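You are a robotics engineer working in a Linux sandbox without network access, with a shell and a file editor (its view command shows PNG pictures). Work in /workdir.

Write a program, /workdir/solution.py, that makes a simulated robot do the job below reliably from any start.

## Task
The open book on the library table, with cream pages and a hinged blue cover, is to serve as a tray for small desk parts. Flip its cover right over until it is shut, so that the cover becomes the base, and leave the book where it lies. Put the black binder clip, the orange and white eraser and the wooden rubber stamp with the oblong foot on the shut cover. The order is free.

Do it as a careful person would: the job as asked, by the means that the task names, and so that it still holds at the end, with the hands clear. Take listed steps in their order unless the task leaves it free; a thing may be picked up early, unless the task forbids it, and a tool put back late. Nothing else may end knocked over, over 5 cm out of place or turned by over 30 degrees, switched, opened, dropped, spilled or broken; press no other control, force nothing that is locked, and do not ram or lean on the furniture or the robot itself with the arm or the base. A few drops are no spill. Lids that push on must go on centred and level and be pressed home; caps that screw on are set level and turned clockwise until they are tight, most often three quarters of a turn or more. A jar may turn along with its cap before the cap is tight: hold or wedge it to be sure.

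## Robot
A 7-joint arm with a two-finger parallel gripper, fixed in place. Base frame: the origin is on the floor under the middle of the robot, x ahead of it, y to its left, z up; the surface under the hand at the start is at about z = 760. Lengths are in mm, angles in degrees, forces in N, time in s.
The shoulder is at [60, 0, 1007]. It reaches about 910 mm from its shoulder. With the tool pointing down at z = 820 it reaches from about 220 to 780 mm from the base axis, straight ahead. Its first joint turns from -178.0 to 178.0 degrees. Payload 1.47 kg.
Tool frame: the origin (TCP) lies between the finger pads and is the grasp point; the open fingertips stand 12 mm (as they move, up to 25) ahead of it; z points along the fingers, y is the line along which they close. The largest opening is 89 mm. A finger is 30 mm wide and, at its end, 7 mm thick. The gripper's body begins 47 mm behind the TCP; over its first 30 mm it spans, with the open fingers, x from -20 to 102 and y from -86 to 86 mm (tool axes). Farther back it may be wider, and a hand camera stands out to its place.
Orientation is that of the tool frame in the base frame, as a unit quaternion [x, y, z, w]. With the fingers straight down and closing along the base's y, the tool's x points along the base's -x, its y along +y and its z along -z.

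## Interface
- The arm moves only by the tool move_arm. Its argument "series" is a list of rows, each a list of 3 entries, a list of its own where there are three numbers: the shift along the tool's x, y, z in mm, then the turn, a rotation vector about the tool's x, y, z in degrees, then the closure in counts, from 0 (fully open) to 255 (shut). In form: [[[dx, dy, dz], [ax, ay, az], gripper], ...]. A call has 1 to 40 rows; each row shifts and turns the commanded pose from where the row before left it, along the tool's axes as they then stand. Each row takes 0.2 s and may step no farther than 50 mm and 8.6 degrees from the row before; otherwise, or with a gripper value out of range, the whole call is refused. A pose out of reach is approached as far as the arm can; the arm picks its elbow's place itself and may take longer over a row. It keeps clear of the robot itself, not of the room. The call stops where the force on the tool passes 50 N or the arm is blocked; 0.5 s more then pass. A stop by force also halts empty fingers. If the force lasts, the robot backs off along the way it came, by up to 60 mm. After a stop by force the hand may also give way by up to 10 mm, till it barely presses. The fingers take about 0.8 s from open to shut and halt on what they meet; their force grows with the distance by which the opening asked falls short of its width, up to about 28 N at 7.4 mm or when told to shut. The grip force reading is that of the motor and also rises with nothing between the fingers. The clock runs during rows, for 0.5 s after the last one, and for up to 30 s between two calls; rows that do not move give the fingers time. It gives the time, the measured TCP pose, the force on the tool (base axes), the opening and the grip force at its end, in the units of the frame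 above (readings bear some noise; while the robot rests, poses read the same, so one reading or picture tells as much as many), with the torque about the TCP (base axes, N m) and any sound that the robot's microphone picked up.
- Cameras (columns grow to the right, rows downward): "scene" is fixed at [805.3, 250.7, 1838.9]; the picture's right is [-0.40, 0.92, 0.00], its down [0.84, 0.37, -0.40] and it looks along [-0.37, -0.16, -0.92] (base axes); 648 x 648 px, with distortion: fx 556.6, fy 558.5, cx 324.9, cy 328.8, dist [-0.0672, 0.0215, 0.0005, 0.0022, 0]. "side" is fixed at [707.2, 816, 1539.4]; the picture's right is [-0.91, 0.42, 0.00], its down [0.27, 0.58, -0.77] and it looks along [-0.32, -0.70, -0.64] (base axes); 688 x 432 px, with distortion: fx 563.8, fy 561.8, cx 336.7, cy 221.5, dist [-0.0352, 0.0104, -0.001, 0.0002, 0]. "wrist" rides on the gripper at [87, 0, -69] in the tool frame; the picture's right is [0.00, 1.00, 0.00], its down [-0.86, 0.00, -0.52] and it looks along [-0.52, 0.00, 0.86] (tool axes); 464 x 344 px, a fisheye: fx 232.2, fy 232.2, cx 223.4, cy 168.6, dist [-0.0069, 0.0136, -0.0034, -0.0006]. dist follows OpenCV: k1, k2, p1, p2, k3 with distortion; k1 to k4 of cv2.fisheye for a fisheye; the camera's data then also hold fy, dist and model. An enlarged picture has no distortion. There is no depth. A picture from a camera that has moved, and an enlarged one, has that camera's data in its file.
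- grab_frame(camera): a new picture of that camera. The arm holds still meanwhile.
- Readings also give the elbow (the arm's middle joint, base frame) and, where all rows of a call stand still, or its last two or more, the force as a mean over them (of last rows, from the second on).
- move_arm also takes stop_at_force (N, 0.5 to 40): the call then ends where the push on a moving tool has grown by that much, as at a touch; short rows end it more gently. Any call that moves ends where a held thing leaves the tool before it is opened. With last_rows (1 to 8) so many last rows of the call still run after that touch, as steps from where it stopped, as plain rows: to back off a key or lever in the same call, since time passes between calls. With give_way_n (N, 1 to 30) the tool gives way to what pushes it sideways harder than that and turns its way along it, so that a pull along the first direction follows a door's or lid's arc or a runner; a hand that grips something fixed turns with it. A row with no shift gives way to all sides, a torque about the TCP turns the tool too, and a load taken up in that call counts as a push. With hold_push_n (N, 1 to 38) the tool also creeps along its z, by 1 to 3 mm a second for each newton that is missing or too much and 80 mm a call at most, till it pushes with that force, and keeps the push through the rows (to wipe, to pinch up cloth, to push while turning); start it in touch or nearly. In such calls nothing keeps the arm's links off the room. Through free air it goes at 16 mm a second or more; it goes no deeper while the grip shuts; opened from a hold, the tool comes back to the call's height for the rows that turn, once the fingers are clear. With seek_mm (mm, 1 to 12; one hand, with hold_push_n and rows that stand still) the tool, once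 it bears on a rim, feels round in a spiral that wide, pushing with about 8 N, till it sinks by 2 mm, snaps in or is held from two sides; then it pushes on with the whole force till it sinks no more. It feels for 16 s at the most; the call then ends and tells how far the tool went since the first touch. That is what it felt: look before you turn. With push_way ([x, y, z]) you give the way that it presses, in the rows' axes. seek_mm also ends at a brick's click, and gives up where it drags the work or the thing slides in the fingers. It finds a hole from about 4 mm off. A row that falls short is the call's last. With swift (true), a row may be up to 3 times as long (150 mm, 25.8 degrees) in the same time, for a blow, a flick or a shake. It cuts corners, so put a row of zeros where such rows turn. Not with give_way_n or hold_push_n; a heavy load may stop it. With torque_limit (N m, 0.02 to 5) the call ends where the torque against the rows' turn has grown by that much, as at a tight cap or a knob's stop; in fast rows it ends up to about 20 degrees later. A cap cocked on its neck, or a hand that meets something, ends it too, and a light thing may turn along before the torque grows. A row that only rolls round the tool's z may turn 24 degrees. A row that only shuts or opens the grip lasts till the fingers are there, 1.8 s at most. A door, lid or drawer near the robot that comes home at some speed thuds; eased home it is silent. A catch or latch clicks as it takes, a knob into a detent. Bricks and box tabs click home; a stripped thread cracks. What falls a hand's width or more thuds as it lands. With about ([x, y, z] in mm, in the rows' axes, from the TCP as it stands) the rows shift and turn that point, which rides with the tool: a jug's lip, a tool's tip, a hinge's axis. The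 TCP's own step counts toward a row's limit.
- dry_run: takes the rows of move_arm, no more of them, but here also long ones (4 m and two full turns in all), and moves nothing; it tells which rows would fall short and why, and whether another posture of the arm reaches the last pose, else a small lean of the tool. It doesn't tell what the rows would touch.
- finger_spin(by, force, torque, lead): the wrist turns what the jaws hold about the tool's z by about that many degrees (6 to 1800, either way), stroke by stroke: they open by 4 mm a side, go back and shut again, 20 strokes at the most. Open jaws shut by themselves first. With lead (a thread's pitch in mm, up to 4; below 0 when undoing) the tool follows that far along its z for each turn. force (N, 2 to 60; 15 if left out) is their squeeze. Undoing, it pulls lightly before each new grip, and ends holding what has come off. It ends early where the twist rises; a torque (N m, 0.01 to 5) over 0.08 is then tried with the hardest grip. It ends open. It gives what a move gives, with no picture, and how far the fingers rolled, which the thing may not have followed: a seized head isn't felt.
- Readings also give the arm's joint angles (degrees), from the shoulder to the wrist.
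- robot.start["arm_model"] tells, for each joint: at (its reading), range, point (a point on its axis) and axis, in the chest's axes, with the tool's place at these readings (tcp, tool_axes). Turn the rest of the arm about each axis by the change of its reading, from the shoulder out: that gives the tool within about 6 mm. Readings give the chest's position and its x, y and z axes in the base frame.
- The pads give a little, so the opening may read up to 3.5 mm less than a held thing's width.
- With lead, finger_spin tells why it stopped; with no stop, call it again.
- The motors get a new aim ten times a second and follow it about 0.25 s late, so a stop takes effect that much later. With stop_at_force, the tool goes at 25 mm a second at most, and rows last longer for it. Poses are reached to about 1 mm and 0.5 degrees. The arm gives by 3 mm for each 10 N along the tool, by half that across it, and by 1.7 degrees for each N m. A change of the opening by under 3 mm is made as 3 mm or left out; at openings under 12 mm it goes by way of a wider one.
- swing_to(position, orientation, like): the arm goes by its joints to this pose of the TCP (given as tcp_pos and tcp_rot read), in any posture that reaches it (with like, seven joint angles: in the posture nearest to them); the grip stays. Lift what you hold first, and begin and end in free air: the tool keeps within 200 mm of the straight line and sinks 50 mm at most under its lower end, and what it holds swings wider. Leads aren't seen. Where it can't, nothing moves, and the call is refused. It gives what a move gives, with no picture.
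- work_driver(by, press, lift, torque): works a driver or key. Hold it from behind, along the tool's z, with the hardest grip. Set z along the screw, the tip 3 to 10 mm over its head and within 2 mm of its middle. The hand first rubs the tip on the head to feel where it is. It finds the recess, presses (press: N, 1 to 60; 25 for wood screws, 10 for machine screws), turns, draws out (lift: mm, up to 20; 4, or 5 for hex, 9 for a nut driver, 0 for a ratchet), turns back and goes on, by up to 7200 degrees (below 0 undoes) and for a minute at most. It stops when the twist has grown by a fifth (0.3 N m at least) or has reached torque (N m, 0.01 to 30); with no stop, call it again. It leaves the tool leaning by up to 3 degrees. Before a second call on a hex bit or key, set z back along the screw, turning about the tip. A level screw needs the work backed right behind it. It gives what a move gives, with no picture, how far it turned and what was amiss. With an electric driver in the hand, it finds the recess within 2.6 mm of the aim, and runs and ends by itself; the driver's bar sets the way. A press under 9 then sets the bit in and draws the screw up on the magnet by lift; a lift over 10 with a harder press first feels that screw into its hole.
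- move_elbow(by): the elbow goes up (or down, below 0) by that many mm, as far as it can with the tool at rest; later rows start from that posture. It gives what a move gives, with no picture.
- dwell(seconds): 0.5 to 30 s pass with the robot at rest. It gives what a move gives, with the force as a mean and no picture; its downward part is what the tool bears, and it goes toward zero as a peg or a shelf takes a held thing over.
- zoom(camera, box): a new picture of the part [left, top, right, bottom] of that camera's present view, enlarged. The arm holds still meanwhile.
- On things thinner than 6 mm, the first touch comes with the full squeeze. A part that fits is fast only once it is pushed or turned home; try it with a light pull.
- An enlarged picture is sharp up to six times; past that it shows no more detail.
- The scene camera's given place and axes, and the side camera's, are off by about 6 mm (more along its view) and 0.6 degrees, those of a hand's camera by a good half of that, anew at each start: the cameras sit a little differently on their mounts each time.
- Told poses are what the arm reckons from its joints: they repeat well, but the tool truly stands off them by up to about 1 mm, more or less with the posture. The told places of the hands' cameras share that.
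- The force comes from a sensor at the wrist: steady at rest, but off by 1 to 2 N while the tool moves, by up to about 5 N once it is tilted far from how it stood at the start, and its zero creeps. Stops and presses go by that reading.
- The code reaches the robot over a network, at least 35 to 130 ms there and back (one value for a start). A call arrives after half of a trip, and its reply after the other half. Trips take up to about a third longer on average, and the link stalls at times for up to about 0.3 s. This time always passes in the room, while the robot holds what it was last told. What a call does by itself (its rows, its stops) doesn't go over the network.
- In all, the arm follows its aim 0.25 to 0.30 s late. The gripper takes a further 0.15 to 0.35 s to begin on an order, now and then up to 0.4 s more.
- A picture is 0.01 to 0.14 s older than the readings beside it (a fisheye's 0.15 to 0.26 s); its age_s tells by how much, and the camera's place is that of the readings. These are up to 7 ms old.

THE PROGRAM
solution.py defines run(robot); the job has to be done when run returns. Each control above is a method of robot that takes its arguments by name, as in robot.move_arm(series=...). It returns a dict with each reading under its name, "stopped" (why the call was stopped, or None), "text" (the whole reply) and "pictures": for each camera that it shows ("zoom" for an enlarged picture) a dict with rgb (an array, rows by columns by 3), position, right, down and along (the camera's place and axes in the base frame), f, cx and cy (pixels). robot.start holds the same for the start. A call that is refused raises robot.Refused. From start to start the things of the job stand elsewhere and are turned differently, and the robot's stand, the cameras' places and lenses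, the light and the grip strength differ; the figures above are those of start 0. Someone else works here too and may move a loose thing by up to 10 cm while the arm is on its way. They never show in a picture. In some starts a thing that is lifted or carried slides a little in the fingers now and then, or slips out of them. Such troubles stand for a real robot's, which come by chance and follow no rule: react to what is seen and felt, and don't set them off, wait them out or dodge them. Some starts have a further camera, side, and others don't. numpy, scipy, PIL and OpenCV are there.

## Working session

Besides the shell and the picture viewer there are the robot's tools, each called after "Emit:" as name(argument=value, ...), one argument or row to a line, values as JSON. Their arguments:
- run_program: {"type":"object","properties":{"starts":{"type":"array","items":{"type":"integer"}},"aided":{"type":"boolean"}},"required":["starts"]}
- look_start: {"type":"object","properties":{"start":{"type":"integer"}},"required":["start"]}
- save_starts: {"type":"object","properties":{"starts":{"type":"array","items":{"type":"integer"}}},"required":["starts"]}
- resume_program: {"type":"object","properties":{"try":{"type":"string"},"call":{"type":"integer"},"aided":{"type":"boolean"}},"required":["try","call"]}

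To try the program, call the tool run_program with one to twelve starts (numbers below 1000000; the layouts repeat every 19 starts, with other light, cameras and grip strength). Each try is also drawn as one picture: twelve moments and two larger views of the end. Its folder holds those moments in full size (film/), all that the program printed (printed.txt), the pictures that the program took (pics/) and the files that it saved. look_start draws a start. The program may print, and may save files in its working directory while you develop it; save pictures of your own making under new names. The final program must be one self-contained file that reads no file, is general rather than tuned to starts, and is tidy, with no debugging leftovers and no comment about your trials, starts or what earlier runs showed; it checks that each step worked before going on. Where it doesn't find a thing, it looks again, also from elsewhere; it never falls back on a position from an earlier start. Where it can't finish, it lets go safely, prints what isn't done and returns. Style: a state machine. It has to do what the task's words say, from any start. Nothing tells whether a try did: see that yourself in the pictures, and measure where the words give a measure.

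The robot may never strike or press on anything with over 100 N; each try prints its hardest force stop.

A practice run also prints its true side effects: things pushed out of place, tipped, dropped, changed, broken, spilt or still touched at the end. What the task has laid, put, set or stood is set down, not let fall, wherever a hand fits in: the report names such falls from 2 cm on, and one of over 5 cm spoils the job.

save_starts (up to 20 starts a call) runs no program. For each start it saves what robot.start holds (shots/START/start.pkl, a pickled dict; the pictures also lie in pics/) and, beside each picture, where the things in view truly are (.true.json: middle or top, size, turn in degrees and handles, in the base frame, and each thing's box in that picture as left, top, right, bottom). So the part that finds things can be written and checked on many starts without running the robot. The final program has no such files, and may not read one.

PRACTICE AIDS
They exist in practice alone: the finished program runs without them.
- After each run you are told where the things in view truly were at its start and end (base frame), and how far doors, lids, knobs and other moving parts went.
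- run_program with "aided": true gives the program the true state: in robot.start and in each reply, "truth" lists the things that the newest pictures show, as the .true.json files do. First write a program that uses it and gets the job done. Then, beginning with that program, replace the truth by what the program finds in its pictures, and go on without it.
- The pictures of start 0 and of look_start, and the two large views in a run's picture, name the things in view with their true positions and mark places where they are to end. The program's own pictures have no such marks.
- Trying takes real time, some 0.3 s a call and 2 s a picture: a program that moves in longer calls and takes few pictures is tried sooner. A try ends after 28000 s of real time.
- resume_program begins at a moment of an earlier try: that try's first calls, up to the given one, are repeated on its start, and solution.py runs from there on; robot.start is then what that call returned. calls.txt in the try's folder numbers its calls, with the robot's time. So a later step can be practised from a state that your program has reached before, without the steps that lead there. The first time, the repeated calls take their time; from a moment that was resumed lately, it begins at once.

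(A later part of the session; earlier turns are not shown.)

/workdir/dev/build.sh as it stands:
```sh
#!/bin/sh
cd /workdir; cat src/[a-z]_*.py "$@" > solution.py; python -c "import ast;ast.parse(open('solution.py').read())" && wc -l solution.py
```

```bash
cd /workdir && cat src/f_robot.py src/g_job.py dev/hook.py
```

```text
# ---------------------------------------------------------------- the robot

class Mishap(Exception):
    """A step did not go as planned."""


class Slipped(Mishap):
    """The held part is no longer between the fingers."""


class Arm:
    """Moves the tool through poses given in the base frame, and checks that it gets there."""

    def __init__(self, robot):
        self.robot, self.reading, self.closure, self.holding = robot, robot.start, 0, False

    @property
    def tool(self):
        return Pose(np.array(self.reading["tcp_pos"], float), Rotation.from_quat(self.reading["tcp_rot"]).as_matrix())

    @property
    def opening(self):
        return float(np.clip(self.reading["opening"], 0, WIDE_OPEN))

    def run_rows(self, rows, **options):
        """Run the rows; returns why they were stopped, or None."""
        for first in range(0, len(rows), 40):
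            self.reading = self.robot.move_arm(series=rows[first:first + 40], **options)
            stopped = self.reading["stopped"]
            if self.holding and (self.opening < 5 or "left the tool" in (stopped or "")):
                raise Slipped("the part slipped out of the fingers")
            if stopped:
                return stopped
        return None

    def rows_through(self, poses, step):
        rows, last = [], self.tool
        for goal in poses:
            count = int(max(np.linalg.norm(goal.pos - last.pos) / step, goal.degrees_from(last) / 7)) + 1
            path = between(last, goal, count)
            while max(a.degrees_from(b) for a, b in zip(path, path[1:])) > 8:
                path = between(last, goal, len(path))
            for a, b in zip(path, path[1:]):
                turning = Rotation.from_matrix(a.rot.T @ b.rot).as_rotvec(degrees=True)
                rows.append([a.local(b.pos).tolist(), turning.tolist(), self.closure])
            last = goal
        return rows

    def check_arrival(self, goal):
        if np.linalg.norm(self.tool.pos - goal.pos) > 5 or self.tool.degrees_from(goal) > 3:
            raise Mishap("the arm fell short of its goal")

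    def move(self, *poses, step=45.0):
        """Go through free air."""
        stopped = self.run_rows(self.rows_through(poses, step))
        if stopped:
            raise Mishap(stopped)
        self.check_arrival(poses[-1])

    def feel(self, goal, force, step=5.0):
        """Go slowly toward the goal; returns whether the tool touched something on the way."""
        if self.run_rows(self.rows_through([goal], step), stop_at_force=force):
            return True
        self.check_arrival(goal)
        return False

    def jaws(self, opening):
        self.holding, self.closure = False, int(np.clip(round(255 * (1 - opening / WIDE_OPEN)), 0, 255))
        self.run_rows([[[0, 0, 0], [0, 0, 0], self.closure]])

    def take_working_posture(self):
        """Put the elbow up and the last joint in the middle of its range, where the hand stands."""
        goal = aimed(self.tool.pos, -UP)
        x, y, _ = outward(goal.pos)
        try:
            self.reading = self.robot.swing_to(position=goal.pos.tolist(),
                                               orientation=Rotation.from_matrix(goal.rot).as_quat().tolist(),
                                               like=[float(np.degrees(np.arctan2(y, x))), 0, 0, 90, 0, 90, 0])
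        except self.robot.Refused:
            self.reading = self.robot.move_elbow(by=200)
            twist = self.reading["joint angles"][6]
            count = int(abs(twist) / 20) + 1
            self.run_rows([[[0, 0, 0], [0, 0, -twist / count], self.closure]] * count)


class Eyes:
    """Takes pictures; keeps each camera's table colour and the hand camera's mounting error."""

    def __init__(self, robot, arm):
        self.robot, self.arm = robot, arm
        self.fixed = [camera for camera in ("scene", "side") if camera in robot.start["pictures"]]
        self.table_colours = {}
        self.mount_error = np.zeros(6)

    def view(self, camera, picture):
        table = self.table_colours.get(camera, USUAL_TABLE_COLOUR)
        if camera != "wrist":
            return View(picture, table)
        tool = self.arm.tool
        return View(picture, table, [tool.apply(p) for p in hand_pieces(self.arm.opening)], self.mount_error)

    def look(self, camera="wrist"):
        picture = self.robot.grab_frame(camera=camera)["pictures"][camera]
        colour, known = table_colour(picture["rgb"]), self.table_colours.get(camera)
        if colour is not None and (known is None or (np.abs(colour - known)[:2] < 0.2).all()):
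            self.table_colours[camera] = colour
        return self.view(camera, picture)

    def close_up(self, wide, point, radius):
        """An enlarged view round the point; the wide view itself if the point lies outside it."""
        facing = Pose(point, frame(point - wide.eye, wide.camera.rot[:, 0]))
        box = wide.box_around(facing.apply(corners((-radius, radius), (-radius, radius), [0])))
        if box is None:
            return wide
        return self.view("wrist", self.robot.zoom(camera="wrist", box=box)["pictures"]["zoom"])


# ---------------------------------------------------------------- the job

class State(Enum):
    PREPARE = auto()
    FIND_BOOK = auto()
    CALIBRATE = auto()
    SHUT_COVER = auto()
    INSPECT = auto()
    FIND_PART = auto()
    AIM = auto()
    GRIP = auto()
    CARRY = auto()
    SET_DOWN = auto()
    RECOVER = auto()
    END = auto()


MOST_STEPS, MOST_FLIPS, MOST_SEARCHES, MOST_MISHAPS = 200, 4, 10, 20


class Job:
    """The state machine. Each state is a method that does one step, checks it and names the next."""

    def __init__(self, robot):
        self.robot, self.arm = robot, Arm(robot)
        self.eyes = Eyes(robot, self.arm)
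        self.tabletop = self.cover = self.tin = None
        self.shut = self.calibrated = False
        self.seen = {}                  # part -> its latest sighting
        self.placed, self.handled, self.given_up = set(), set(), set()
        self.part = self.transfer = self.looked_from = self.doubted = None
        self.evidence = Counter()       # rest -> summed gain of the part in hand, since it last moved
        self.tries = Counter()

    def run(self):
        state = State.PREPARE
        for _ in range(MOST_STEPS):
            if state is State.END or self.tries["mishaps"] > MOST_MISHAPS:
                break
            try:
                state = getattr(self, state.name.lower())()
            except (Mishap, self.robot.Refused) as trouble:
                print(f"{state.name}: {trouble}")
                self.tries["mishaps"] += 1
                if isinstance(trouble, Slipped):
                    self.arm.holding = False
                state = State.RECOVER
        self.end(state is State.END)

    # ---- what is known about the table

    def obstacles(self, surface=TABLE, without=None):
        """The other parts and, for work off the cover, the book on its tin."""
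        blocks = [Block.around(sighting.pose, points) for part, sighting in self.seen.items()
                  if part is not without for _, points in part.pieces]
        if self.cover is None or surface is not TABLE:
            return blocks
        blocks.append(Block.around(self.cover, corners((-HALF_W, HALF_W), (-HALF_L, HALF_L), (0, -28 if self.shut else -4))))
        if not self.shut:
            blocks.append(Block.around(self.cover, corners((-3 * HALF_W, -HALF_W), (-HALF_L, HALF_L), (10, -130))))
        elif self.tin:
            blocks.append(Block(level(self.tin[0] - 100 * UP), np.array([0, 0, 102.0]), self.tin[1]))
        else:
            blocks.append(Block(self.cover.shifted(-90 * UP), np.array([HALF_W, HALF_L, 60]), 20.0))
        return blocks

    def travel(self, goal):
        shape = hand_points(round(self.arm.opening))
        self.arm.move(*plan_route(self.arm.tool, goal, shape, self.obstacles(), margin=35.0))

    def rests_of(self, part):
        return list(part.rests) if part in self.handled else ["upright"]

    def survey(self):
        """Views of the table: from the fixed cameras first, then from the hand, all round."""
        for camera in self.eyes.fixed:
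            yield self.eyes.look(camera)
        for bearing in (0, 30, -30, 60, -60):
            target = (SHOULDER + turn(UP, bearing) @ (600, 0, 0)) * (1, 1, 0) + TABLE.pos
            self.travel(viewpoint(target, 480, lean=25))
            yield self.eyes.look()

    def measure_cover(self, near):
        """Look down on the book and fit its cover; returns the close view, or None if it is not there."""
        self.travel(viewpoint(near, 340))
        wide = self.eyes.look()
        found = find_cover(wide, near, 200)
        if found is None:
            return None
        rough, shut = found
        view = self.eyes.close_up(wide, rough.pos, 165)
        share, cover = fit_cover(view, "cover" if shut else "cream", rough)
        if share < 0.55 or angle_between(cover.z, UP) > 30:
            return None
        self.cover, self.shut = cover, shut
        return view

    def note_parts(self, view, parts, centre, radius):
        """Update the places of these parts from a view, where it shows them well."""
        for part in parts:
            found = spot_part(view, part, TABLE, self.rests_of(part), centre, radius)
            if found and found[0].quality > GOOD_FIT:
                self.seen[part] = found[0]

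    def sight_part(self, near, surface, radius):
        """Look for the part in hand round a point with the hand's camera; returns whether it is seen."""
        part, rests = self.part, self.rests_of(self.part)
        wide = self.eyes.look()
        for rough in spot_part(wide, part, surface, rests, near, radius)[:2]:
            fits = fit_part(self.eyes.close_up(wide, rough.middle, 75), part, surface, rough.middle, rests, 65)
            if fits[0].quality < GOOD_FIT:
                continue
            if part not in self.seen or np.linalg.norm(fits[0].middle - self.seen[part].middle) > 30:
                self.evidence.clear()
            self.evidence.update({fit.rest: fit.gain + UPRIGHT_BONUS * (fit.rest == "upright") for fit in fits})
            self.seen[part] = max(fits, key=lambda fit: self.evidence[fit.rest])
            for other in set(self.seen) - self.placed - {part}:
                self.note_parts(wide, [other], self.seen[other].middle, 130)
            return True
        return False

    def still_there(self, place, shown):
        """Judge a last look from close by, where glare and the hand's shadow can mislead.

        A doubt is overruled once the thing has been measured anew and found at the same place.
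        """
        confirmed = self.doubted is not None and np.linalg.norm(self.doubted - place) < 5
        self.doubted = None if shown or confirmed else place
        return shown or confirmed

    def lower_and_let_go(self, release, surface):
        """Lower the held part until it bears on the surface, open the fingers and draw them back."""
        height = np.inf
        for _ in range(4):
            if not self.arm.feel(release.shifted(-14 * surface.z), 2, step=1.5):
                raise Mishap(f"the {self.part.name} met nothing where it was to stand")
            before, height = height, (self.arm.tool.pos - release.pos) @ surface.z
            if height < 5 or before - height < 2.5:
                break
        if height > 18:
            raise Mishap(f"the {self.part.name} met something too early")
        self.arm.jaws(min(WIDE_OPEN, self.transfer.width + 16))
        self.arm.move(self.arm.tool.shifted(-80 * self.arm.tool.z), step=20)

    def carry_to(self, release, surface):
        part, transfer = self.part, self.transfer
        shape = np.vstack([hand_points(transfer.width), transfer.held.apply(cloud([p for _, p in part.pieces] + part.wires))])
        lifted, above = self.arm.tool.shifted(40 * UP), release.shifted(25 * surface.z)
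        route = plan_route(lifted, above, shape, self.obstacles(without=part), tabletop=self.tabletop)
        self.arm.move(lifted, *route)

    # ---- the states

    def prepare(self):
        self.arm.take_working_posture()
        self.arm.jaws(WIDE_OPEN)
        return State.FIND_BOOK

    def find_book(self):
        self.tries["book"] += 1
        if self.tries["book"] > 3 * MOST_FLIPS:
            return State.END
        if self.cover is None or not self.measure_cover(self.cover.pos):
            clues = (find_cover(view, SHOULDER + (300, 0, 0), 650) for view in self.survey())
            if not any(self.measure_cover(clue[0].pos) for clue in clues if clue):
                return State.END
        if self.shut:
            return State.INSPECT
        return State.SHUT_COVER if self.calibrated else State.CALIBRATE

    def calibrate(self):
        """See the open cover from three sides, which tells how the hand's camera sits on its mount."""
        self.calibrated, shots = True, []
        for lean, sideways, roll in ((12, 0, 0), (12, 18, 75), (12, -18, -75)):
            self.travel(viewpoint(self.cover.pos, 320, lean, sideways, roll))
            view = self.eyes.close_up(self.eyes.look(), self.cover.pos, 145)
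            share, cover = fit_cover(view, "cream", self.cover)
            if share > 0.6:
                shots.append((view, cover))
        if len(shots) >= 2:
            mount_error, cover, disagreement = fit_mount(shots)
            if disagreement < 3:
                self.eyes.mount_error, self.cover = mount_error, cover
                return State.SHUT_COVER
        return State.FIND_BOOK

    def shut_cover(self):
        self.tries["flips"] += 1
        flip = plan_flip(self.cover)
        if flip is None or self.tries["flips"] > MOST_FLIPS:
            return State.END
        before, arc, after = flip
        self.arm.jaws(CAGE_OPENING)
        self.travel(before)
        if not self.still_there(self.cover.pos, edge_in_place(self.eyes.look(), self.cover)):
            raise Mishap("the cover is not where it was")
        if self.arm.feel(arc[0], 4):
            raise Mishap("a finger met the cover's edge")
        self.arm.move(*arc, step=20)
        self.arm.move(after, step=3)
        self.arm.move(after.shifted(80 * UP))
        self.arm.jaws(WIDE_OPEN)
        self.cover, self.shut = self.cover @ Pose(np.array([-2 * HALF_W, 0, 5]), np.eye(3)), True
        return State.INSPECT

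    def inspect(self):
        """Check that the book is shut, see which parts lie well on it, and choose the next one."""
        view = self.measure_cover(self.cover.pos)
        if view is None or not self.shut:
            return State.FIND_BOOK
        self.tin = find_tin(view, self.cover) or self.tin
        self.placed.clear()
        for part in self.handled:
            if part in self.seen and self.seen[part].surface is not TABLE:
                del self.seen[part]
            sighting = part_on_cover(view, part, self.cover)
            if sighting:
                self.seen[part] = sighting
                footprint = np.abs(self.cover.local(sighting.pose.apply(part.points))[:, :2])
                if sighting.rest == "upright" and (footprint < (HALF_W, HALF_L)).all():
                    self.placed.add(part)
        left = [part for part in PARTS if part not in self.placed | self.given_up]
        if not left:
            return State.END
        scene = self.eyes.look("scene")
        self.tabletop = self.tabletop or Tabletop(scene)
        on_table = [part for part in left if part not in self.seen or self.seen[part].surface is TABLE]
        self.note_parts(scene, on_table, SHOULDER + (300, 0, 0), 650)
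        self.part = left[0]
        return State.FIND_PART

    def find_part(self):
        part = self.part
        self.tries[part] += 1
        self.evidence.clear()
        self.looked_from = None
        if self.tries[part] <= MOST_SEARCHES:
            for near, surface in self.clues():
                self.travel(viewpoint(near, 320, lean=20))
                if self.sight_part(near, surface, 160):
                    return State.AIM
        self.given_up.add(part)
        return State.INSPECT

    def clues(self):
        """Places where the part in hand may be, the likeliest first."""
        part = self.part
        if part in self.seen:
            yield self.seen[part].middle, self.seen[part].surface
        self.handled.add(part)
        for view in self.survey():
            for rough in spot_part(view, part, TABLE, self.rests_of(part), SHOULDER + (300, 0, 0), 650)[:2]:
                if rough.quality > 0.45:
                    yield rough.middle, TABLE

    def aim(self):
        """Plan the transfer, and go on looking from over the grip until the plan holds still."""
        part, sighting = self.part, self.seen[self.part]

        def blocks_on(surface):
            return self.obstacles(surface, without=part)

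        targets = plan_targets(sighting, self.cover, blocks_on)
        self.transfer = targets and plan_transfer(sighting, targets, blocks_on, self.arm.tool)
        if not self.transfer:
            self.tries[part] += 2
            raise Mishap(f"no way to take the {part.name} where it lies")
        hover = self.transfer.hover
        self.arm.jaws(self.transfer.opening)
        self.travel(hover)
        last, self.looked_from = self.looked_from, hover
        if last and np.linalg.norm(last.pos - hover.pos) < 20 and last.degrees_from(hover) < 20:
            return State.GRIP
        return State.AIM if self.sight_part(sighting.middle, sighting.surface, 130) else State.FIND_PART

    def grip(self):
        part, transfer = self.part, self.transfer
        source = transfer.source
        touched = self.arm.feel(transfer.grip, 6)
        filled = Silhouette(self.eyes.look(), part, source.middle, 60, 0.5).filled(source.pose)
        there = self.still_there(source.middle, filled > 0.55)
        if there and (not touched or np.linalg.norm(self.arm.tool.pos - transfer.grip.pos) < 4):
            self.arm.jaws(0)
            if abs(self.arm.opening - transfer.width) < 5:
                self.arm.holding = True
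                return State.CARRY
            self.handled.add(part)
            self.arm.jaws(transfer.opening)
        print(f"GRIP: the {part.name} was not between the fingers")
        self.arm.move(transfer.hover, step=20)
        return State.FIND_PART

    def carry(self):
        self.handled.add(self.part)
        self.carry_to(self.transfer.release, self.transfer.target.surface)
        return State.SET_DOWN

    def set_down(self):
        target = self.transfer.target
        self.lower_and_let_go(self.transfer.release, target.surface)
        self.seen[self.part] = target
        self.arm.jaws(WIDE_OPEN)
        return State.FIND_PART if target.surface is TABLE else State.INSPECT

    def recover(self):
        """Put a held part back where it came from, free the fingers, and take stock again."""
        if self.arm.holding:
            self.tries["returns"] += 1
            self.carry_to(self.transfer.grip, self.transfer.source.surface)
            self.lower_and_let_go(self.transfer.grip, self.transfer.source.surface)
        else:
            self.arm.run_rows([[[0, 0, -15], [0, 0, 0], self.arm.closure]] * 4)
        self.arm.jaws(WIDE_OPEN)
        return State.INSPECT if self.shut else State.FIND_BOOK

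    def end(self, hands_clear):
        if not hands_clear:
            try:
                self.recover()
            except (Mishap, self.robot.Refused) as trouble:
                print(f"END: {trouble}")
        missing = [] if self.shut else ["the cover is not shut"]
        missing += [f"the {part.name} is not on the cover" for part in PARTS if part not in self.placed]
        print("Not done: " + "; ".join(missing) if missing else "Done: the book is shut, with all three parts on it.")


def run(robot):
    Job(robot).run()


# ======================= dev hook (not in the final file)
import pickle, time, traceback
LOG = []; LINES = []; TRUTH = {}
def say(*a): LINES.append(' '.join(str(x) for x in a))
def r1(v): return np.round(np.asarray(v, float), 1).tolist()
class Spy:
    def __init__(s, robot): s.r = robot; s.start = robot.start; s.Refused = robot.Refused; s.tag = ''; s.n = 0; s.note(robot.start); s.job = None
    def note(s, rep):
        t = rep.get('truth') or []
        TRUTH.update({x['name']: x for x in t}); return t
    def __getattr__(s, name):
        def call(**k):
            rep = getattr(s.r, name)(**k); t = s.note(rep); s.n += 1
            a = s.job.arm
            if name in ('grab_frame', 'zoom'):
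                pic = rep['pictures']['zoom' if name == 'zoom' else k['camera']]
                tag = s.tag + (' zoom' if name == 'zoom' else '') if k['camera'] == 'wrist' else k['camera']
                LOG.append((tag, pic, t, a.opening, a.tool.pos, a.tool.rot, s.job.eyes.mount_error.copy()))
            else:
                odd = [l for l in rep['text'].split('\n') if 'heard' in l or 'short' in l or 'sound' in l]
                say('   call', s.n, name, len(k.get('series', [])), rep.get('time_s'), rep.get('tcp_pos'), 'F', rep.get('ft_force'), 'w', rep.get('opening'), 'q', [round(x) for x in rep['joint angles']], rep['stopped'] or '', odd or '')
            return rep
        return call
def wrap_state(name):
    f = getattr(Job, name)
    def g(self):
        self.robot.tag = name + (' ' + self.part.name if self.part and name != 'inspect' else ''); t0 = time.process_time()
        say('>>', self.robot.tag, 'call', self.robot.n, 'pic', len(LOG)); SEQ.append(name[:2] if name[0] != 'f' else name[0] + name[5])
        try: return f(self)
        finally:
            say('   cpu', round(time.process_time() - t0, 1))
            if name in ('find_book', 'calibrate', 'inspect') and self.cover and 'book cover' in TRUTH:
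                say('   cover err', r1(self.cover.pos - TRUTH['book cover']['centre']), 'shut', self.shut, 'mount', r1(self.eyes.mount_error), 'tin', self.tin and (r1(self.tin[0]), round(self.tin[1])), [p.name for p in self.placed])
            if name == 'aim' and self.transfer:
                t = self.transfer
                say('   plan w', t.width, t.opening, 'tilt', round(angle_between(t.grip.z, -UP)), 'roll', round(roll_of(t.grip)), round(roll_of(t.release)), 'over', round(overreach(t.grip)), '->', t.target.rest, r1(t.target.surface.local(t.target.middle)))
    setattr(Job, name, g)
SEQ = []
for _s in State:
    if _s is not State.END: wrap_state(_s.name.lower())
_fit_part = fit_part
def fit_part(view, part, surface, near, rests, radius=75.0, scale=0.5):
    f = _fit_part(view, part, surface, near, rests, radius, scale)
    if scale == 0.5 and f:
        t = TRUTH.get(part.name)
        say('   fit', part.name, f[0].rest, f'q{f[0].quality:.2f}', r1(f[0].middle), [(x.rest[:6], round(x.gain)) for x in f[:3]], t and ('err', r1(f[0].middle - t['centre']), 'tilt', t['tilt']))
    return f
_fit_cover = fit_cover
def fit_cover(view, colour, guess):
    q, p = _fit_cover(view, colour, guess); t = TRUTH.get('book cover')
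    say('   fit_cover', colour, round(q, 2), r1(p.pos - guess.pos), t and r1(p.pos - t['centre']))
    return q, p
_fit_mount = fit_mount
def fit_mount(shots):
    r = _fit_mount(shots); say('   mount resid', round(r[2], 2)); return r
def run(robot):
    spy = Spy(robot); job = Job(spy); spy.job = job
    try:
        globals().get('experiment', Job.run)(job)
    except Exception:
        print(traceback.format_exc()[-900:])
    finally:
        print(' '.join(SEQ))
        pickle.dump(LOG, open('log.pkl', 'wb')); open('lines.txt', 'w').write('\n'.join(LINES) + '\n')
```

```bash
cd /workdir && sed -i 's/filled > 0.55/filled > 0.4/' src/g_job.py && dev/build.sh dev/hook.py
```

```text
1415 solution.py
```

Emit:
run_program(
  starts=[3,5,8,9,10,11],
  aided=true,
)

```text
start 3: the program ran to its end; ended at 159 s after 90 calls; force stops 0; side effects: none; picture: runs/014_start3/film.png
truly, at the start (base frame, mm): book cover middle [319.0, 445.0, 883.0], turned to 185.0 degrees (shut 0.0, open 185.0); binder clip middle [502.0, 216.0, 768.0], turned -28.0 degrees; eraser middle [743.0, 45.0, 766.0], turned 152.0 degrees; rubber stamp middle [665.0, -10.0, 799.0], turned -15.0 degrees; book middle [411.0, 351.0, 870.0], turned -45.0 degrees; lid middle [373.0, 337.0, 848.0], turned -45.0 degrees
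truly, at the end (base frame, mm): book cover middle [416.0, 349.0, 882.0], turned to -0.0 degrees (shut 0.0, open 185.0); binder clip middle [380.0, 317.0, 901.0], turned -136.0 degrees; eraser middle [453.0, 389.0, 879.0], turned 134.0 degrees; rubber stamp middle [425.0, 352.0, 921.0], turned -45.0 degrees; book middle [411.0, 350.0, 869.0], turned -46.0 degrees; lid middle [373.0, 337.0, 847.0], turned -45.0 degrees; biscuit tin middle [373.0, 337.0, 802.0], turned -45.0 degrees
truly, parts that move: book cover turns from 0 (shut) to 185 (open) degrees: 185 at the start, -0 to 185 on the way, -0 at the end; kitchen scale tare button slides from 0 (shut) to 2 (open) mm: -0 at the start, -0 to -0 on the way, -0 at the end; kettle switch turns from 0 (shut) to 14 (open) degrees: 0 at the start, 0 to 0 on the way, 0 at the end
Done: the book is shut, with all three parts on it.
pr fb ca sh in fp ai ai gr ca se in fp ai ai gr ca se in fp ai ai gr ca se in

start 5: the program ran to its end; ended at 181 s after 104 calls; force stops 0; side effects: stamp is still touched; picture: runs/014_start5/film.png
truly, at the start (base frame, mm): book cover middle [354.0, 410.0, 883.0], turned to 185.0 degrees (shut 0.0, open 185.0); binder clip middle [568.0, -36.0, 768.0], turned -38.0 degrees; eraser middle [662.0, 46.0, 766.0], turned 142.0 degrees; rubber stamp middle [870.0, -92.0, 799.0], turned 1.0 degrees
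truly, at the end (base frame, mm): book cover middle [451.0, 314.0, 882.0], turned to -0.0 degrees (shut 0.0, open 185.0); binder clip middle [417.0, 280.0, 901.0], turned -135.0 degrees; eraser middle [487.0, 354.0, 879.0], turned 135.0 degrees; rubber stamp middle [482.0, 297.0, 1077.0], turned -48.0 degrees; book middle [446.0, 315.0, 869.0], turned -46.0 degrees; lid middle [408.0, 302.0, 847.0], turned -45.0 degrees; biscuit tin middle [408.0, 302.0, 802.0], turned -45.0 degrees
truly, parts that move: book cover turns from 0 (shut) to 185 (open) degrees: 185 at the start, -0 to 185 on the way, -0 at the end; kitchen scale tare button slides from 0 (shut) to 2 (open) mm: -0 at the start, -0 to -0 on the way, -0 at the end; kettle switch turns from 0 (shut) to 14 (open) degrees: 0 at the start, 0 to 0 on the way, 0 at the end
CARRY: the arm fell short of its goal
RECOVER: the arm fell short of its goal
RECOVER: the arm fell short of its goal
RECOVER: the arm fell short of its goal
RECOVER: the arm fell short of its goal
RECOVER: the arm fell short of its goal
RECOVER: the arm fell short of its goal
RECOVER: the arm fell short of its goal
RECOVER: the arm fell short of its goal
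RECOVER: the arm fell short of its goal
RECOVER: the arm fell short of its goal
RECOVER: the arm fell short of its goal
RECOVER: the arm fell short of its goal
RECOVER: the arm fell short of its goal
RECOVER: the arm fell short of its goal
RECOVER: the arm fell short of its goal
RECOVER: the arm fell short of its goal
RECOVER: the arm fell short of its goal
RECOVER: the arm fell short of its goal
RECOVER: the arm fell short of its goal
RECOVER: the arm fell short of its goal
END: the arm fell short of its goal
Not done: the rubber stamp is not on the cover
pr fb ca sh in fp ai ai gr ca se in fp ai ai gr ca se in fp ai ai gr ca re re re re re re re re re re re re re re re re re re re re re

start 8: the program ran to its end; ended at 195 s after 110 calls; force stops 0; side effects: none; picture: runs/014_start8/film.png
truly, at the start (base frame, mm): book cover middle [319.0, 446.0, 883.0], turned to 185.0 degrees (shut 0.0, open 185.0); binder clip middle [705.0, -6.0, 768.0], turned -41.0 degrees; eraser middle [582.0, 270.0, 766.0], turned -112.0 degrees; rubber stamp middle [586.0, -81.0, 799.0], turned 128.0 degrees
truly, at the end (base frame, mm): book cover middle [416.0, 350.0, 882.0], turned to -0.0 degrees (shut 0.0, open 185.0); binder clip middle [382.0, 314.0, 901.0], turned -135.0 degrees; eraser middle [452.0, 388.0, 879.0], turned 135.0 degrees; rubber stamp middle [424.0, 353.0, 921.0], turned 131.0 degrees; book middle [411.0, 351.0, 869.0], turned -46.0 degrees; lid middle [373.0, 337.0, 847.0], turned -45.0 degrees; biscuit tin middle [373.0, 337.0, 802.0], turned -45.0 degrees
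truly, parts that move: book cover turns from 0 (shut) to 185 (open) degrees: 185 at the start, -0 to 185 on the way, -0 at the end; kitchen scale tare button slides from 0 (shut) to 2 (open) mm: -0 at the start, -0 to -0 on the way, -0 at the end
CARRY: the part slipped out of the fingers
Done: the book is shut, with all three parts on it.
pr fb ca sh in fp ai ai gr ca se in fp ai ai gr ca se in fp ai ai gr ca re in fp ai ai gr ca se in

start 9: the program ran to its end; ended at 173 s after 102 calls; force stops 0; side effects: none; picture: runs/014_start9/film.png
truly, at the start (base frame, mm): book cover middle [354.0, 410.0, 883.0], turned to 185.0 degrees (shut 0.0, open 185.0); binder clip middle [678.0, -41.0, 768.0], turned -158.0 degrees; eraser middle [562.0, 183.0, 766.0], turned 14.0 degrees; rubber stamp middle [603.0, 96.0, 799.0], turned -54.0 degrees; book middle [446.0, 316.0, 870.0], turned -45.0 degrees; lid middle [408.0, 302.0, 848.0], turned -45.0 degrees; biscuit tin middle [408.0, 302.0, 802.0], turned -45.0 degrees
truly, at the end (base frame, mm): book cover middle [451.0, 314.0, 882.0], turned to -0.0 degrees (shut 0.0, open 185.0); binder clip middle [416.0, 279.0, 901.0], turned -135.0 degrees; eraser middle [487.0, 352.0, 879.0], turned -46.0 degrees; rubber stamp middle [460.0, 320.0, 921.0], turned -48.0 degrees; book middle [446.0, 315.0, 869.0], turned -46.0 degrees; lid middle [408.0, 302.0, 847.0], turned -45.0 degrees; biscuit tin middle [408.0, 302.0, 802.0], turned -45.0 degrees
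truly, parts that move: book cover turns from 0 (shut) to 185 (open) degrees: 185 at the start, -0 to 185 on the way, -0 at the end; kitchen scale tare button slides from 0 (shut) to 2 (open) mm: -0 at the start, -0 to -0 on the way, -0 at the end; kettle switch turns from 0 (shut) to 14 (open) degrees: 0 at the start, 0 to 0 on the way, 0 at the end
GRIP: the binder clip was not between the fingers
Done: the book is shut, with all three parts on it.
pr fb ca sh in fp ai ai gr ca se in fp ai ai gr fp ai ai gr ca se in fp ai ai gr ca se in

start 10: the program ran to its end; ended at 190 s after 154 calls; force stops 0; side effects: none; picture: runs/014_start10/film.png
truly, at the start (base frame, mm): book cover middle [390.0, 446.0, 883.0], turned to 185.0 degrees (shut 0.0, open 185.0); binder clip middle [552.0, 70.0, 768.0], turned 82.0 degrees; eraser middle [589.0, 181.0, 766.0], turned -47.0 degrees; rubber stamp middle [851.0, -17.0, 799.0], turned 150.0 degrees; book middle [481.0, 351.0, 870.0], turned -45.0 degrees; lid middle [443.0, 337.0, 848.0], turned -45.0 degrees
truly, at the end (base frame, mm): book cover middle [486.0, 350.0, 882.0], turned to -0.0 degrees (shut 0.0, open 185.0); binder clip middle [552.0, 70.0, 768.0], turned 82.0 degrees; eraser middle [506.0, 369.0, 884.0], turned -46.0 degrees; rubber stamp middle [482.0, 339.0, 924.0], turned 137.0 degrees; book middle [482.0, 351.0, 869.0], turned -46.0 degrees; lid middle [443.0, 337.0, 847.0], turned -45.0 degrees; biscuit tin middle [443.0, 337.0, 802.0], turned -45.0 degrees
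truly, parts that move: book cover turns from 0 (shut) to 185 (open) degrees: 185 at the start, -0 to 185 on the way, -0 at the end; kitchen scale tare button slides from 0 (shut) to 2 (open) mm: -0 at the start, -0 to -0 on the way, -0 at the end; kettle switch turns from 0 (shut) to 14 (open) degrees: 0 at the start, 0 to 0 on the way, 0 at the end
Not done: the binder clip is not on the cover
pr fb ca sh in fp ai ai gr ca se in fp ai fp ai fp ai fp ai fp ai fp ai fp ai fp ai fp ai fp ai fp in fp ai ai gr ca se in

start 11: the program ran to its end; ended at 305 s after 217 calls; force stops 0; side effects: none; picture: runs/014_start11/film.png
truly, at the start (base frame, mm): book cover middle [354.0, 410.0, 883.0], turned to 185.0 degrees (shut 0.0, open 185.0); binder clip middle [618.0, 111.0, 768.0], turned 154.0 degrees; eraser middle [568.0, 233.0, 766.0], turned -136.0 degrees; rubber stamp middle [515.0, 149.0, 799.0], turned 81.0 degrees; book middle [446.0, 316.0, 870.0], turned -45.0 degrees; lid middle [408.0, 302.0, 848.0], turned -45.0 degrees
truly, at the end (base frame, mm): book cover middle [451.0, 314.0, 882.0], turned to -0.0 degrees (shut 0.0, open 185.0); binder clip middle [416.0, 282.0, 901.0], turned 45.0 degrees; eraser middle [487.0, 354.0, 879.0], turned -46.0 degrees; rubber stamp middle [515.0, 149.0, 799.0], turned 81.0 degrees; book middle [446.0, 315.0, 869.0], turned -46.0 degrees; lid middle [408.0, 302.0, 847.0], turned -45.0 degrees; biscuit tin middle [408.0, 302.0, 802.0], turned -45.0 degrees
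truly, parts that move: book cover turns from 0 (shut) to 185 (open) degrees: 185 at the start, -0 to 185 on the way, -0 at the end; kitchen scale tare button slides from 0 (shut) to 2 (open) mm: -0 at the start, -0 to -0 on the way, -0 at the end; kettle switch turns from 0 (shut) to 14 (open) degrees: 0 at the start, 0 to 0 on the way, 0 at the end
GRIP: the rubber stamp was not between the fingers
GRIP: the rubber stamp was not between the fingers
GRIP: the rubber stamp was not between the fingers
GRIP: the rubber stamp was not between the fingers
GRIP: the rubber stamp was not between the fingers
GRIP: the rubber stamp was not between the fingers
GRIP: the rubber stamp was not between the fingers
GRIP: the rubber stamp was not between the fingers
GRIP: the rubber stamp was not between the fingers
GRIP: the rubber stamp was not between the fingers
Not done: the rubber stamp is not on the cover
pr fb ca sh in fp ai ai gr ca se in fp ai ai gr ca se in fp ai ai gr fp ai ai gr fp ai ai gr fp ai ai gr fp ai ai gr fp ai ai gr fp ai ai gr fp ai ai gr fp ai ai gr fp ai ai gr fp in
```

```bash
cd /workdir && grep -n "rubber stamp" runs/014_start5/lines.txt | head; awk '/>> find_part rubber/{f=1} f' runs/014_start5/lines.txt | head -50 | cut -c1-260
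```

```text
104:>> find_part rubber stamp call 70 pic 29
106:   fit rubber stamp upright q0.97 [870.1, -91.5, 799.0] [('uprigh', 1960)] ('err', [0.1, 0.5, 0.0], 'tilt', 0)
108:>> aim rubber stamp call 73 pic 31
111:   fit rubber stamp upright q0.97 [869.4, -91.0, 799.0] [('uprigh', 1882)] ('err', [-0.6, 1.0, 0.0], 'tilt', 0)
114:>> aim rubber stamp call 77 pic 33
119:>> grip rubber stamp call 79 pic 33
123:>> carry rubber stamp call 82 pic 34
126:>> recover rubber stamp call 83 pic 34
129:>> recover rubber stamp call 84 pic 34
132:>> recover rubber stamp call 85 pic 34
>> find_part rubber stamp call 70 pic 29
   call 71 move_arm 21 136.0 [783.1, -77.4, 1016.6] F [0.0, 0.3, -0.1] w 88.9 q [141, -47, -123, 68, -46, 62, 21]  
   fit rubber stamp upright q0.97 [870.1, -91.5, 799.0] [('uprigh', 1960)] ('err', [0.1, 0.5, 0.0], 'tilt', 0)
   cpu 0.1
>> aim rubber stamp call 73 pic 31
   call 74 move_arm 1 138.0 [782.9, -77.2, 1016.8] F [-0.1, 0.4, 0.5] w 58.7 q [141, -46, -123, 68, -46, 62, 21]  
   call 75 move_arm 6 139.9 [823.0, -92.6, 905.2] F [0.1, 0.5, 0.8] w 58.7 q [140, -58, -127, 71, -53, 43, 15]  
   fit rubber stamp upright q0.97 [869.4, -91.0, 799.0] [('uprigh', 1882)] ('err', [-0.6, 1.0, 0.0], 'tilt', 0)
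   cpu 0.3
   plan w 31 59 tilt 30 roll -11 89 over -12 -> upright [0.0, 0.0, 39.0]
>> aim rubber stamp call 77 pic 33
   call 78 move_arm 1 141.2 [822.7, -92.4, 904.7] F [0.0, 0.4, 0.0] w 58.7 q [140, -58, -127, 71, -53, 43, 15]  
   call 79 move_arm 4 142.7 [821.8, -93.2, 903.7] F [0.4, 0.3, -0.1] w 58.7 q [140, -58, -127, 71, -53, 42, 15]  
   cpu 0.2
   plan w 31 59 tilt 30 roll -11 89 over -12 -> upright [0.0, 0.0, 39.0]
>> grip rubber stamp call 79 pic 33
   call 80 move_arm 18 146.9 [867.1, -91.3, 825.5] F [-0.1, 0.2, -0.2] w 58.7 q [151, -73, -131, 52, -56, 42, 11]  
   call 82 move_arm 1 148.5 [867.0, -91.5, 826.1] F [0.4, 0.4, 0.1] w 31.3 q [151, -73, -131, 52, -56, 42, 11]  
   cpu 0.0
>> carry rubber stamp call 82 pic 34
   call 83 move_arm 26 154.6 [476.0, 322.1, 971.8] F [0.0, 0.4, 0.0] w 31.3 q [175, -58, -89, 87, -73, 117, 121]  ['out of reach, approached as far as the arm can: row 25 (row 25: joint 1 at its end (1 is at the shoulder); short by 11.0 mm and 1.0 degrees)']
   cpu 0.3
>> recover rubber stamp call 83 pic 34
   call 84 move_arm 26 155.9 [477.7, 321.0, 981.7] F [0.3, 0.3, -0.3] w 31.3 q [175, -57, -88, 86, -72, 118, 120]  ['out of reach, approached as far as the arm can: row 1 (row 1: joint 1 at its end (1 is at the shoulder); short by 30.0 mm and 0.0 degrees)']
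   cpu 0.4
>> recover rubber stamp call 84 pic 34
   call 85 move_arm 26 157.2 [478.1, 319.9, 992.3] F [0.3, 0.2, 0.3] w 31.3 q [175, -56, -88, 85, -72, 118, 120]  ['out of reach, approached as far as the arm can: row 1 (row 1: joint 1 at its end (1 is at the shoulder); short by 29.0 mm and 0.0 degrees)']
   cpu 0.4
>> recover rubber stamp call 85 pic 34
   call 86 move_arm 26 158.4 [477.3, 317.4, 1012.2] F [-0.1, 0.9, 0.5] w 31.3 q [175, -50, -92, 84, -67, 116, 117]  ['out of reach, approached as far as the arm can: row 1 (row 1: joint 1 at its end (1 is at the shoulder); short by 21.0 mm and 0.0 degrees)']
   cpu 0.4
>> recover rubber stamp call 86 pic 34
   call 87 move_arm 27 159.6 [477.8, 316.4, 1016.8] F [-0.1, 0.4, -0.3] w 31.3 q [175, -49, -93, 84, -66, 115, 116]  ['out of reach, approached as far as the arm can: row 1 (row 1: joint 1 at its end (1 is at the shoulder); short by 35.0 mm and 0.0 degrees)']
   cpu 0.4
>> recover rubber stamp call 87 pic 34
   call 88 move_arm 27 160.9 [478.9, 315.8, 1023.7] F [0.2, 0.0, -0.2] w 31.3 q [176, -48, -93, 82, -65, 115, 116]  ['out of reach, approached as far as the arm can: row 1 (row 1: joint 1 at its end (1 is at the shoulder); short by 33.0 mm and 0.0 degrees)']
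   cpu 0.4
>> recover rubber stamp call 88 pic 34
   call 89 move_arm 27 162.1 [479.5, 314.9, 1030.3] F [0.0, 0.1, -0.3] w 31.3 q [175, -47, -93, 82, -64, 115, 115]  ['out of reach, approached as far as the arm can: row 1 (row 1: joint 1 at its end (1 is at the shoulder); short by 33.0 mm and 0.0 degrees)']
   cpu 0.4
>> recover rubber stamp call 89 pic 34
   call 90 move_arm 27 163.3 [480.1, 313.8, 1035.6] F [-0.2, 0.0, 0.0] w 31.3 q [175, -46, -93, 82, -64, 115, 115]  ['out of reach, approached as far as the arm can: row 1 (row 1: joint 1 at its end (1 is at the shoulder); short by 35.0 mm and 0.0 degrees)']
   cpu 0.4
>> recover rubber stamp call 90 pic 34
   call 91 move_arm 28 164.6 [480.3, 312.8, 1041.3] F [0.3, 0.4, -0.5] w 31.3 q [175, -46, -93, 81, -64, 116, 115]  ['out of reach, approached as far as the arm can: row 1 (row 1: joint 1 at its end (1 is at the shoulder); short by 35.0 mm and 0.0 degrees)']
   cpu 0.4
>> recover rubber stamp call 91 pic 34
   call 92 move_arm 28 165.8 [480.5, 311.8, 1046.2] F [0.1, 0.0, -0.3] w 31.3 q [175, -46, -93, 80, -64, 116, 114]  ['out of reach, approached as far as the arm can: row 1 (row 1: joint 1 at its end (1 is at the shoulder); short by 35.0 mm and 0.0 degrees)']
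   cpu 0.4
>> recover rubber stamp call 92 pic 34
```

```bash
cd /workdir && awk '/>> find_part binder/{f=1} f' runs/014_start10/lines.txt | head -40 | cut -c1-260; echo ......;  awk '/>> find_part rubber/{f=1} f' runs/014_start11/lines.txt | head -50 | cut -c1-260
```

```text
>> find_part binder clip call 49 pic 21
   call 50 move_arm 12 92.8 [415.2, 57.5, 992.4] F [0.2, -0.2, -0.3] w 88.8 q [6, -38, 3, 153, 3, 45, -3]  
   fit binder clip upright q0.93 [552.5, 70.0, 768.0] [('uprigh', 1025)] ('err', [0.5, 0.0, 0.0], 'tilt', 0)
   cpu 0.2
>> aim binder clip call 52 pic 23
   call 53 move_arm 1 94.9 [415.4, 57.8, 992.5] F [0.1, -0.3, -0.2] w 60.1 q [6, -38, 3, 153, 3, 45, -3]  
   call 54 move_arm 9 97.3 [567.3, 66.6, 875.4] F [0.1, 0.1, -0.1] w 60.1 q [2, 14, 5, 115, -2, 51, 17]  
   fit binder clip upright q0.18 [499.5, 13.2, 768.0] [('uprigh', 1198)] ('err', [-52.5, -56.8, 0.0], 'tilt', 0)
   fit binder clip upright q0.18 [488.1, 24.5, 768.0] [('uprigh', 1029)] ('err', [-63.9, -45.5, 0.0], 'tilt', 0)
   cpu 0.5
   plan w 32 60 tilt 0 roll 15 82 over -200 -> upright [0.0, -52.0, 8.0]
>> find_part binder clip call 57 pic 26
   call 58 move_arm 6 99.8 [477.8, 59.2, 992.9] F [0.2, -0.3, -0.2] w 60.1 q [3, -24, 4, 143, 3, 41, -2]  
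   fit binder clip upright q0.91 [553.4, 69.6, 768.0] [('uprigh', 868)] ('err', [1.4, -0.4, 0.0], 'tilt', 0)
   cpu 0.1
>> aim binder clip call 60 pic 28
   call 61 move_arm 1 101.2 [477.9, 59.4, 992.7] F [0.2, -0.1, -0.2] w 60.1 q [3, -24, 4, 143, 3, 41, -2]  
   call 62 move_arm 7 103.4 [568.1, 67.9, 875.7] F [0.0, -0.2, 0.0] w 60.1 q [2, 14, 6, 115, -2, 51, 17]  
   fit binder clip upright q0.17 [498.3, 14.5, 768.0] [('uprigh', 1184)] ('err', [-53.7, -55.5, 0.0], 'tilt', 0)
   fit binder clip upright q0.18 [498.9, 14.0, 768.0] [('uprigh', 1200)] ('err', [-53.1, -56.0, 0.0], 'tilt', 0)
   cpu 0.5
   plan w 32 60 tilt 0 roll 15 82 over -199 -> upright [0.0, -52.0, 8.0]
>> find_part binder clip call 65 pic 31
   call 66 move_arm 6 105.7 [478.8, 58.4, 993.0] F [0.5, 0.1, -0.2] w 60.1 q [3, -24, 5, 143, 3, 41, -3]  
   fit binder clip upright q0.91 [553.3, 69.2, 768.0] [('uprigh', 882)] ('err', [1.3, -0.8, 0.0], 'tilt', 0)
   cpu 0.1
>> aim binder clip call 68 pic 33
   call 69 move_arm 1 107.3 [479.0, 58.6, 992.9] F [0.1, -0.3, -0.2] w 60.1 q [3, -24, 5, 143, 3, 41, -2]  
   call 70 move_arm 6 109.2 [567.6, 67.8, 876.8] F [-0.3, -0.2, -0.2] w 60.1 q [1, 14, 7, 115, -2, 51, 15]  
   fit binder clip upright q0.16 [497.4, 14.8, 768.0] [('uprigh', 1185)] ('err', [-54.6, -55.2, 0.0], 'tilt', 0)
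   fit binder clip upright q0.17 [496.8, 16.2, 768.0] [('uprigh', 1090)] ('err', [-55.2, -53.8, 0.0], 'tilt', 0)
   cpu 0.5
   plan w 32 60 tilt 0 roll 14 82 over -199 -> upright [0.0, -52.0, 8.0]
>> find_part binder clip call 73 pic 36
   call 74 move_arm 6 111.5 [479.0, 59.3, 992.7] F [0.0, -0.3, -0.3] w 60.1 q [2, -24, 6, 142, 4, 41, -3]  
   fit binder clip upright q0.92 [552.5, 69.5, 768.0] [('uprigh', 901)] ('err', [0.5, -0.5, 0.0], 'tilt', 0)
   cpu 0.1
>> aim binder clip call 76 pic 38
   call 77 move_arm 1 113.0 [479.4, 59.3, 992.6] F [0.2, -0.5, -0.1] w 60.1 q [2, -24, 6, 142, 4, 42, -2]  
   call 78 move_arm 6 114.8 [567.3, 68.0, 876.4] F [0.4, -0.3, 0.0] w 60.1 q [0, 14, 8, 115, -2, 51, 15]  
......
>> find_part rubber stamp call 73 pic 31
   call 75 move_arm 18 129.8 [792.2, 59.1, 1022.5] F [-0.5, 0.0, -0.2] w 88.8 q [9, 40, -8, 58, 6, 62, -3]  
   fit rubber stamp upright q0.70 [860.3, 61.0, 799.0] [('uprigh', 1421), ('short ', 726), ('long s', 499)] ('err', [345.3, -88.0, 0.0], 'tilt', 0)
   cpu 0.9
>> aim rubber stamp call 77 pic 34
   call 78 move_arm 1 131.9 [791.9, 59.2, 1023.0] F [-0.6, -0.1, -0.2] w 58.8 q [9, 40, -8, 58, 6, 62, -3]  
   call 79 move_arm 5 133.7 [819.9, 62.6, 907.5] F [-0.6, 0.1, -0.3] w 58.8 q [12, 46, -11, 69, 8, 41, 2]  
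   fit rubber stamp upright q0.76 [859.9, 62.5, 799.0] [('uprigh', 1487), ('short ', 771), ('long s', 528)] ('err', [344.9, -86.5, 0.0], 'tilt', 0)
   cpu 0.5
   plan w 31 59 tilt 25 roll 6 28 over -9 -> upright [0.0, 0.0, 39.0]
>> aim rubber stamp call 81 pic 36
   call 82 move_arm 1 135.0 [819.9, 62.4, 907.7] F [-0.8, 0.2, 0.0] w 58.8 q [12, 46, -11, 69, 8, 41, 2]  
   call 83 move_arm 4 136.4 [820.3, 66.0, 907.5] F [-0.5, 0.5, 0.0] w 58.8 q [15, 47, -14, 68, 7, 42, 9]  
   cpu 0.2
   plan w 31 59 tilt 25 roll 13 28 over -7 -> upright [0.0, 0.0, 39.0]
>> grip rubber stamp call 83 pic 36
   call 84 move_arm 18 140.5 [858.0, 62.0, 826.5] F [-0.6, 0.1, 0.3] w 58.8 q [12, 64, -13, 52, 8, 41, 10]  
   call 86 move_arm 1 142.4 [857.9, 61.6, 825.7] F [-0.5, 0.1, -0.3] w 0.0 q [12, 64, -13, 52, 8, 41, 10]  
   call 87 move_arm 1 143.9 [858.0, 61.6, 825.7] F [-0.4, -0.1, -0.1] w 58.8 q [12, 64, -13, 52, 8, 41, 10]  
   call 88 move_arm 5 145.7 [819.5, 66.9, 907.7] F [-0.7, 0.2, -0.2] w 58.8 q [15, 47, -14, 68, 6, 41, 9]  
   cpu 0.0
>> find_part rubber stamp call 88 pic 37
   call 89 move_arm 6 147.4 [785.2, 57.0, 1024.5] F [-0.4, -0.3, 0.1] w 58.8 q [10, 38, -10, 60, 7, 62, -3]  
   fit rubber stamp upright q0.71 [860.6, 60.8, 799.0] [('uprigh', 1427), ('short ', 707), ('long s', 500)] ('err', [345.6, -88.2, 0.0], 'tilt', 0)
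   cpu 0.3
>> aim rubber stamp call 91 pic 39
   call 92 move_arm 1 148.8 [785.4, 56.9, 1024.1] F [-0.4, 0.1, -0.3] w 58.8 q [10, 38, -10, 60, 7, 62, -3]  
   call 93 move_arm 6 150.6 [821.1, 62.2, 908.9] F [-0.8, 0.1, -0.2] w 58.8 q [12, 46, -11, 68, 7, 41, 3]  
   fit rubber stamp upright q0.77 [859.0, 62.3, 799.0] [('uprigh', 1537), ('short ', 818), ('long s', 593)] ('err', [344.0, -86.7, 0.0], 'tilt', 0)
   cpu 0.5
   plan w 31 59 tilt 25 roll 7 28 over -8 -> upright [0.0, 0.0, 39.0]
>> aim rubber stamp call 95 pic 41
   call 96 move_arm 1 151.9 [820.3, 61.6, 907.9] F [-0.6, 0.1, -0.3] w 58.8 q [12, 46, -11, 69, 7, 41, 3]  
   call 97 move_arm 4 153.3 [819.0, 66.1, 907.4] F [-0.5, -0.1, -0.2] w 58.8 q [15, 47, -14, 69, 6, 41, 10]  
   cpu 0.2
   plan w 31 59 tilt 25 roll 13 28 over -8 -> upright [0.0, 0.0, 39.0]
>> grip rubber stamp call 97 pic 41
   call 98 move_arm 18 157.5 [856.9, 62.9, 826.5] F [-0.6, 0.1, 0.3] w 58.8 q [12, 63, -12, 52, 7, 40, 10]  
   call 100 move_arm 1 159.3 [856.7, 62.7, 825.5] F [-0.5, 0.3, -0.4] w 0.0 q [12, 64, -12, 52, 7, 40, 10]  
   call 101 move_arm 1 160.9 [856.7, 62.7, 825.4] F [-0.4, 0.3, -0.2] w 58.8 q [12, 64, -12, 52, 7, 40, 10]  
   call 102 move_arm 5 162.6 [819.2, 66.2, 908.0] F [-0.6, 0.1, -0.2] w 58.8 q [14, 47, -13, 68, 6, 42, 10]  
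   cpu 0.0
>> find_part rubber stamp call 102 pic 42
   call 103 move_arm 6 164.4 [783.9, 56.2, 1024.6] F [-0.3, 0.2, -0.4] w 58.8 q [10, 38, -9, 62, 7, 61, -3]  
   fit rubber stamp upright q0.70 [860.5, 61.1, 799.0] [('uprigh', 1389), ('short ', 668), ('long s', 462)] ('err', [345.5, -87.9, 0.0], 'tilt', 0)
   cpu 0.4
>> aim rubber stamp call 105 pic 44
   call 106 move_arm 1 165.8 [784.0, 56.0, 1023.8] F [-0.5, 0.3, -0.4] w 58.8 q [10, 38, -9, 62, 7, 61, -3]  
   call 107 move_arm 6 167.6 [820.8, 61.6, 907.9] F [-0.6, 0.2, -0.2] w 58.8 q [13, 46, -12, 69, 8, 40, 2]  
   fit rubber stamp upright q0.77 [859.8, 61.9, 799.0] [('uprigh', 1535), ('short ', 827), ('long s', 582)] ('err', [344.8, -87.1, 0.0], 'tilt', 0)
```

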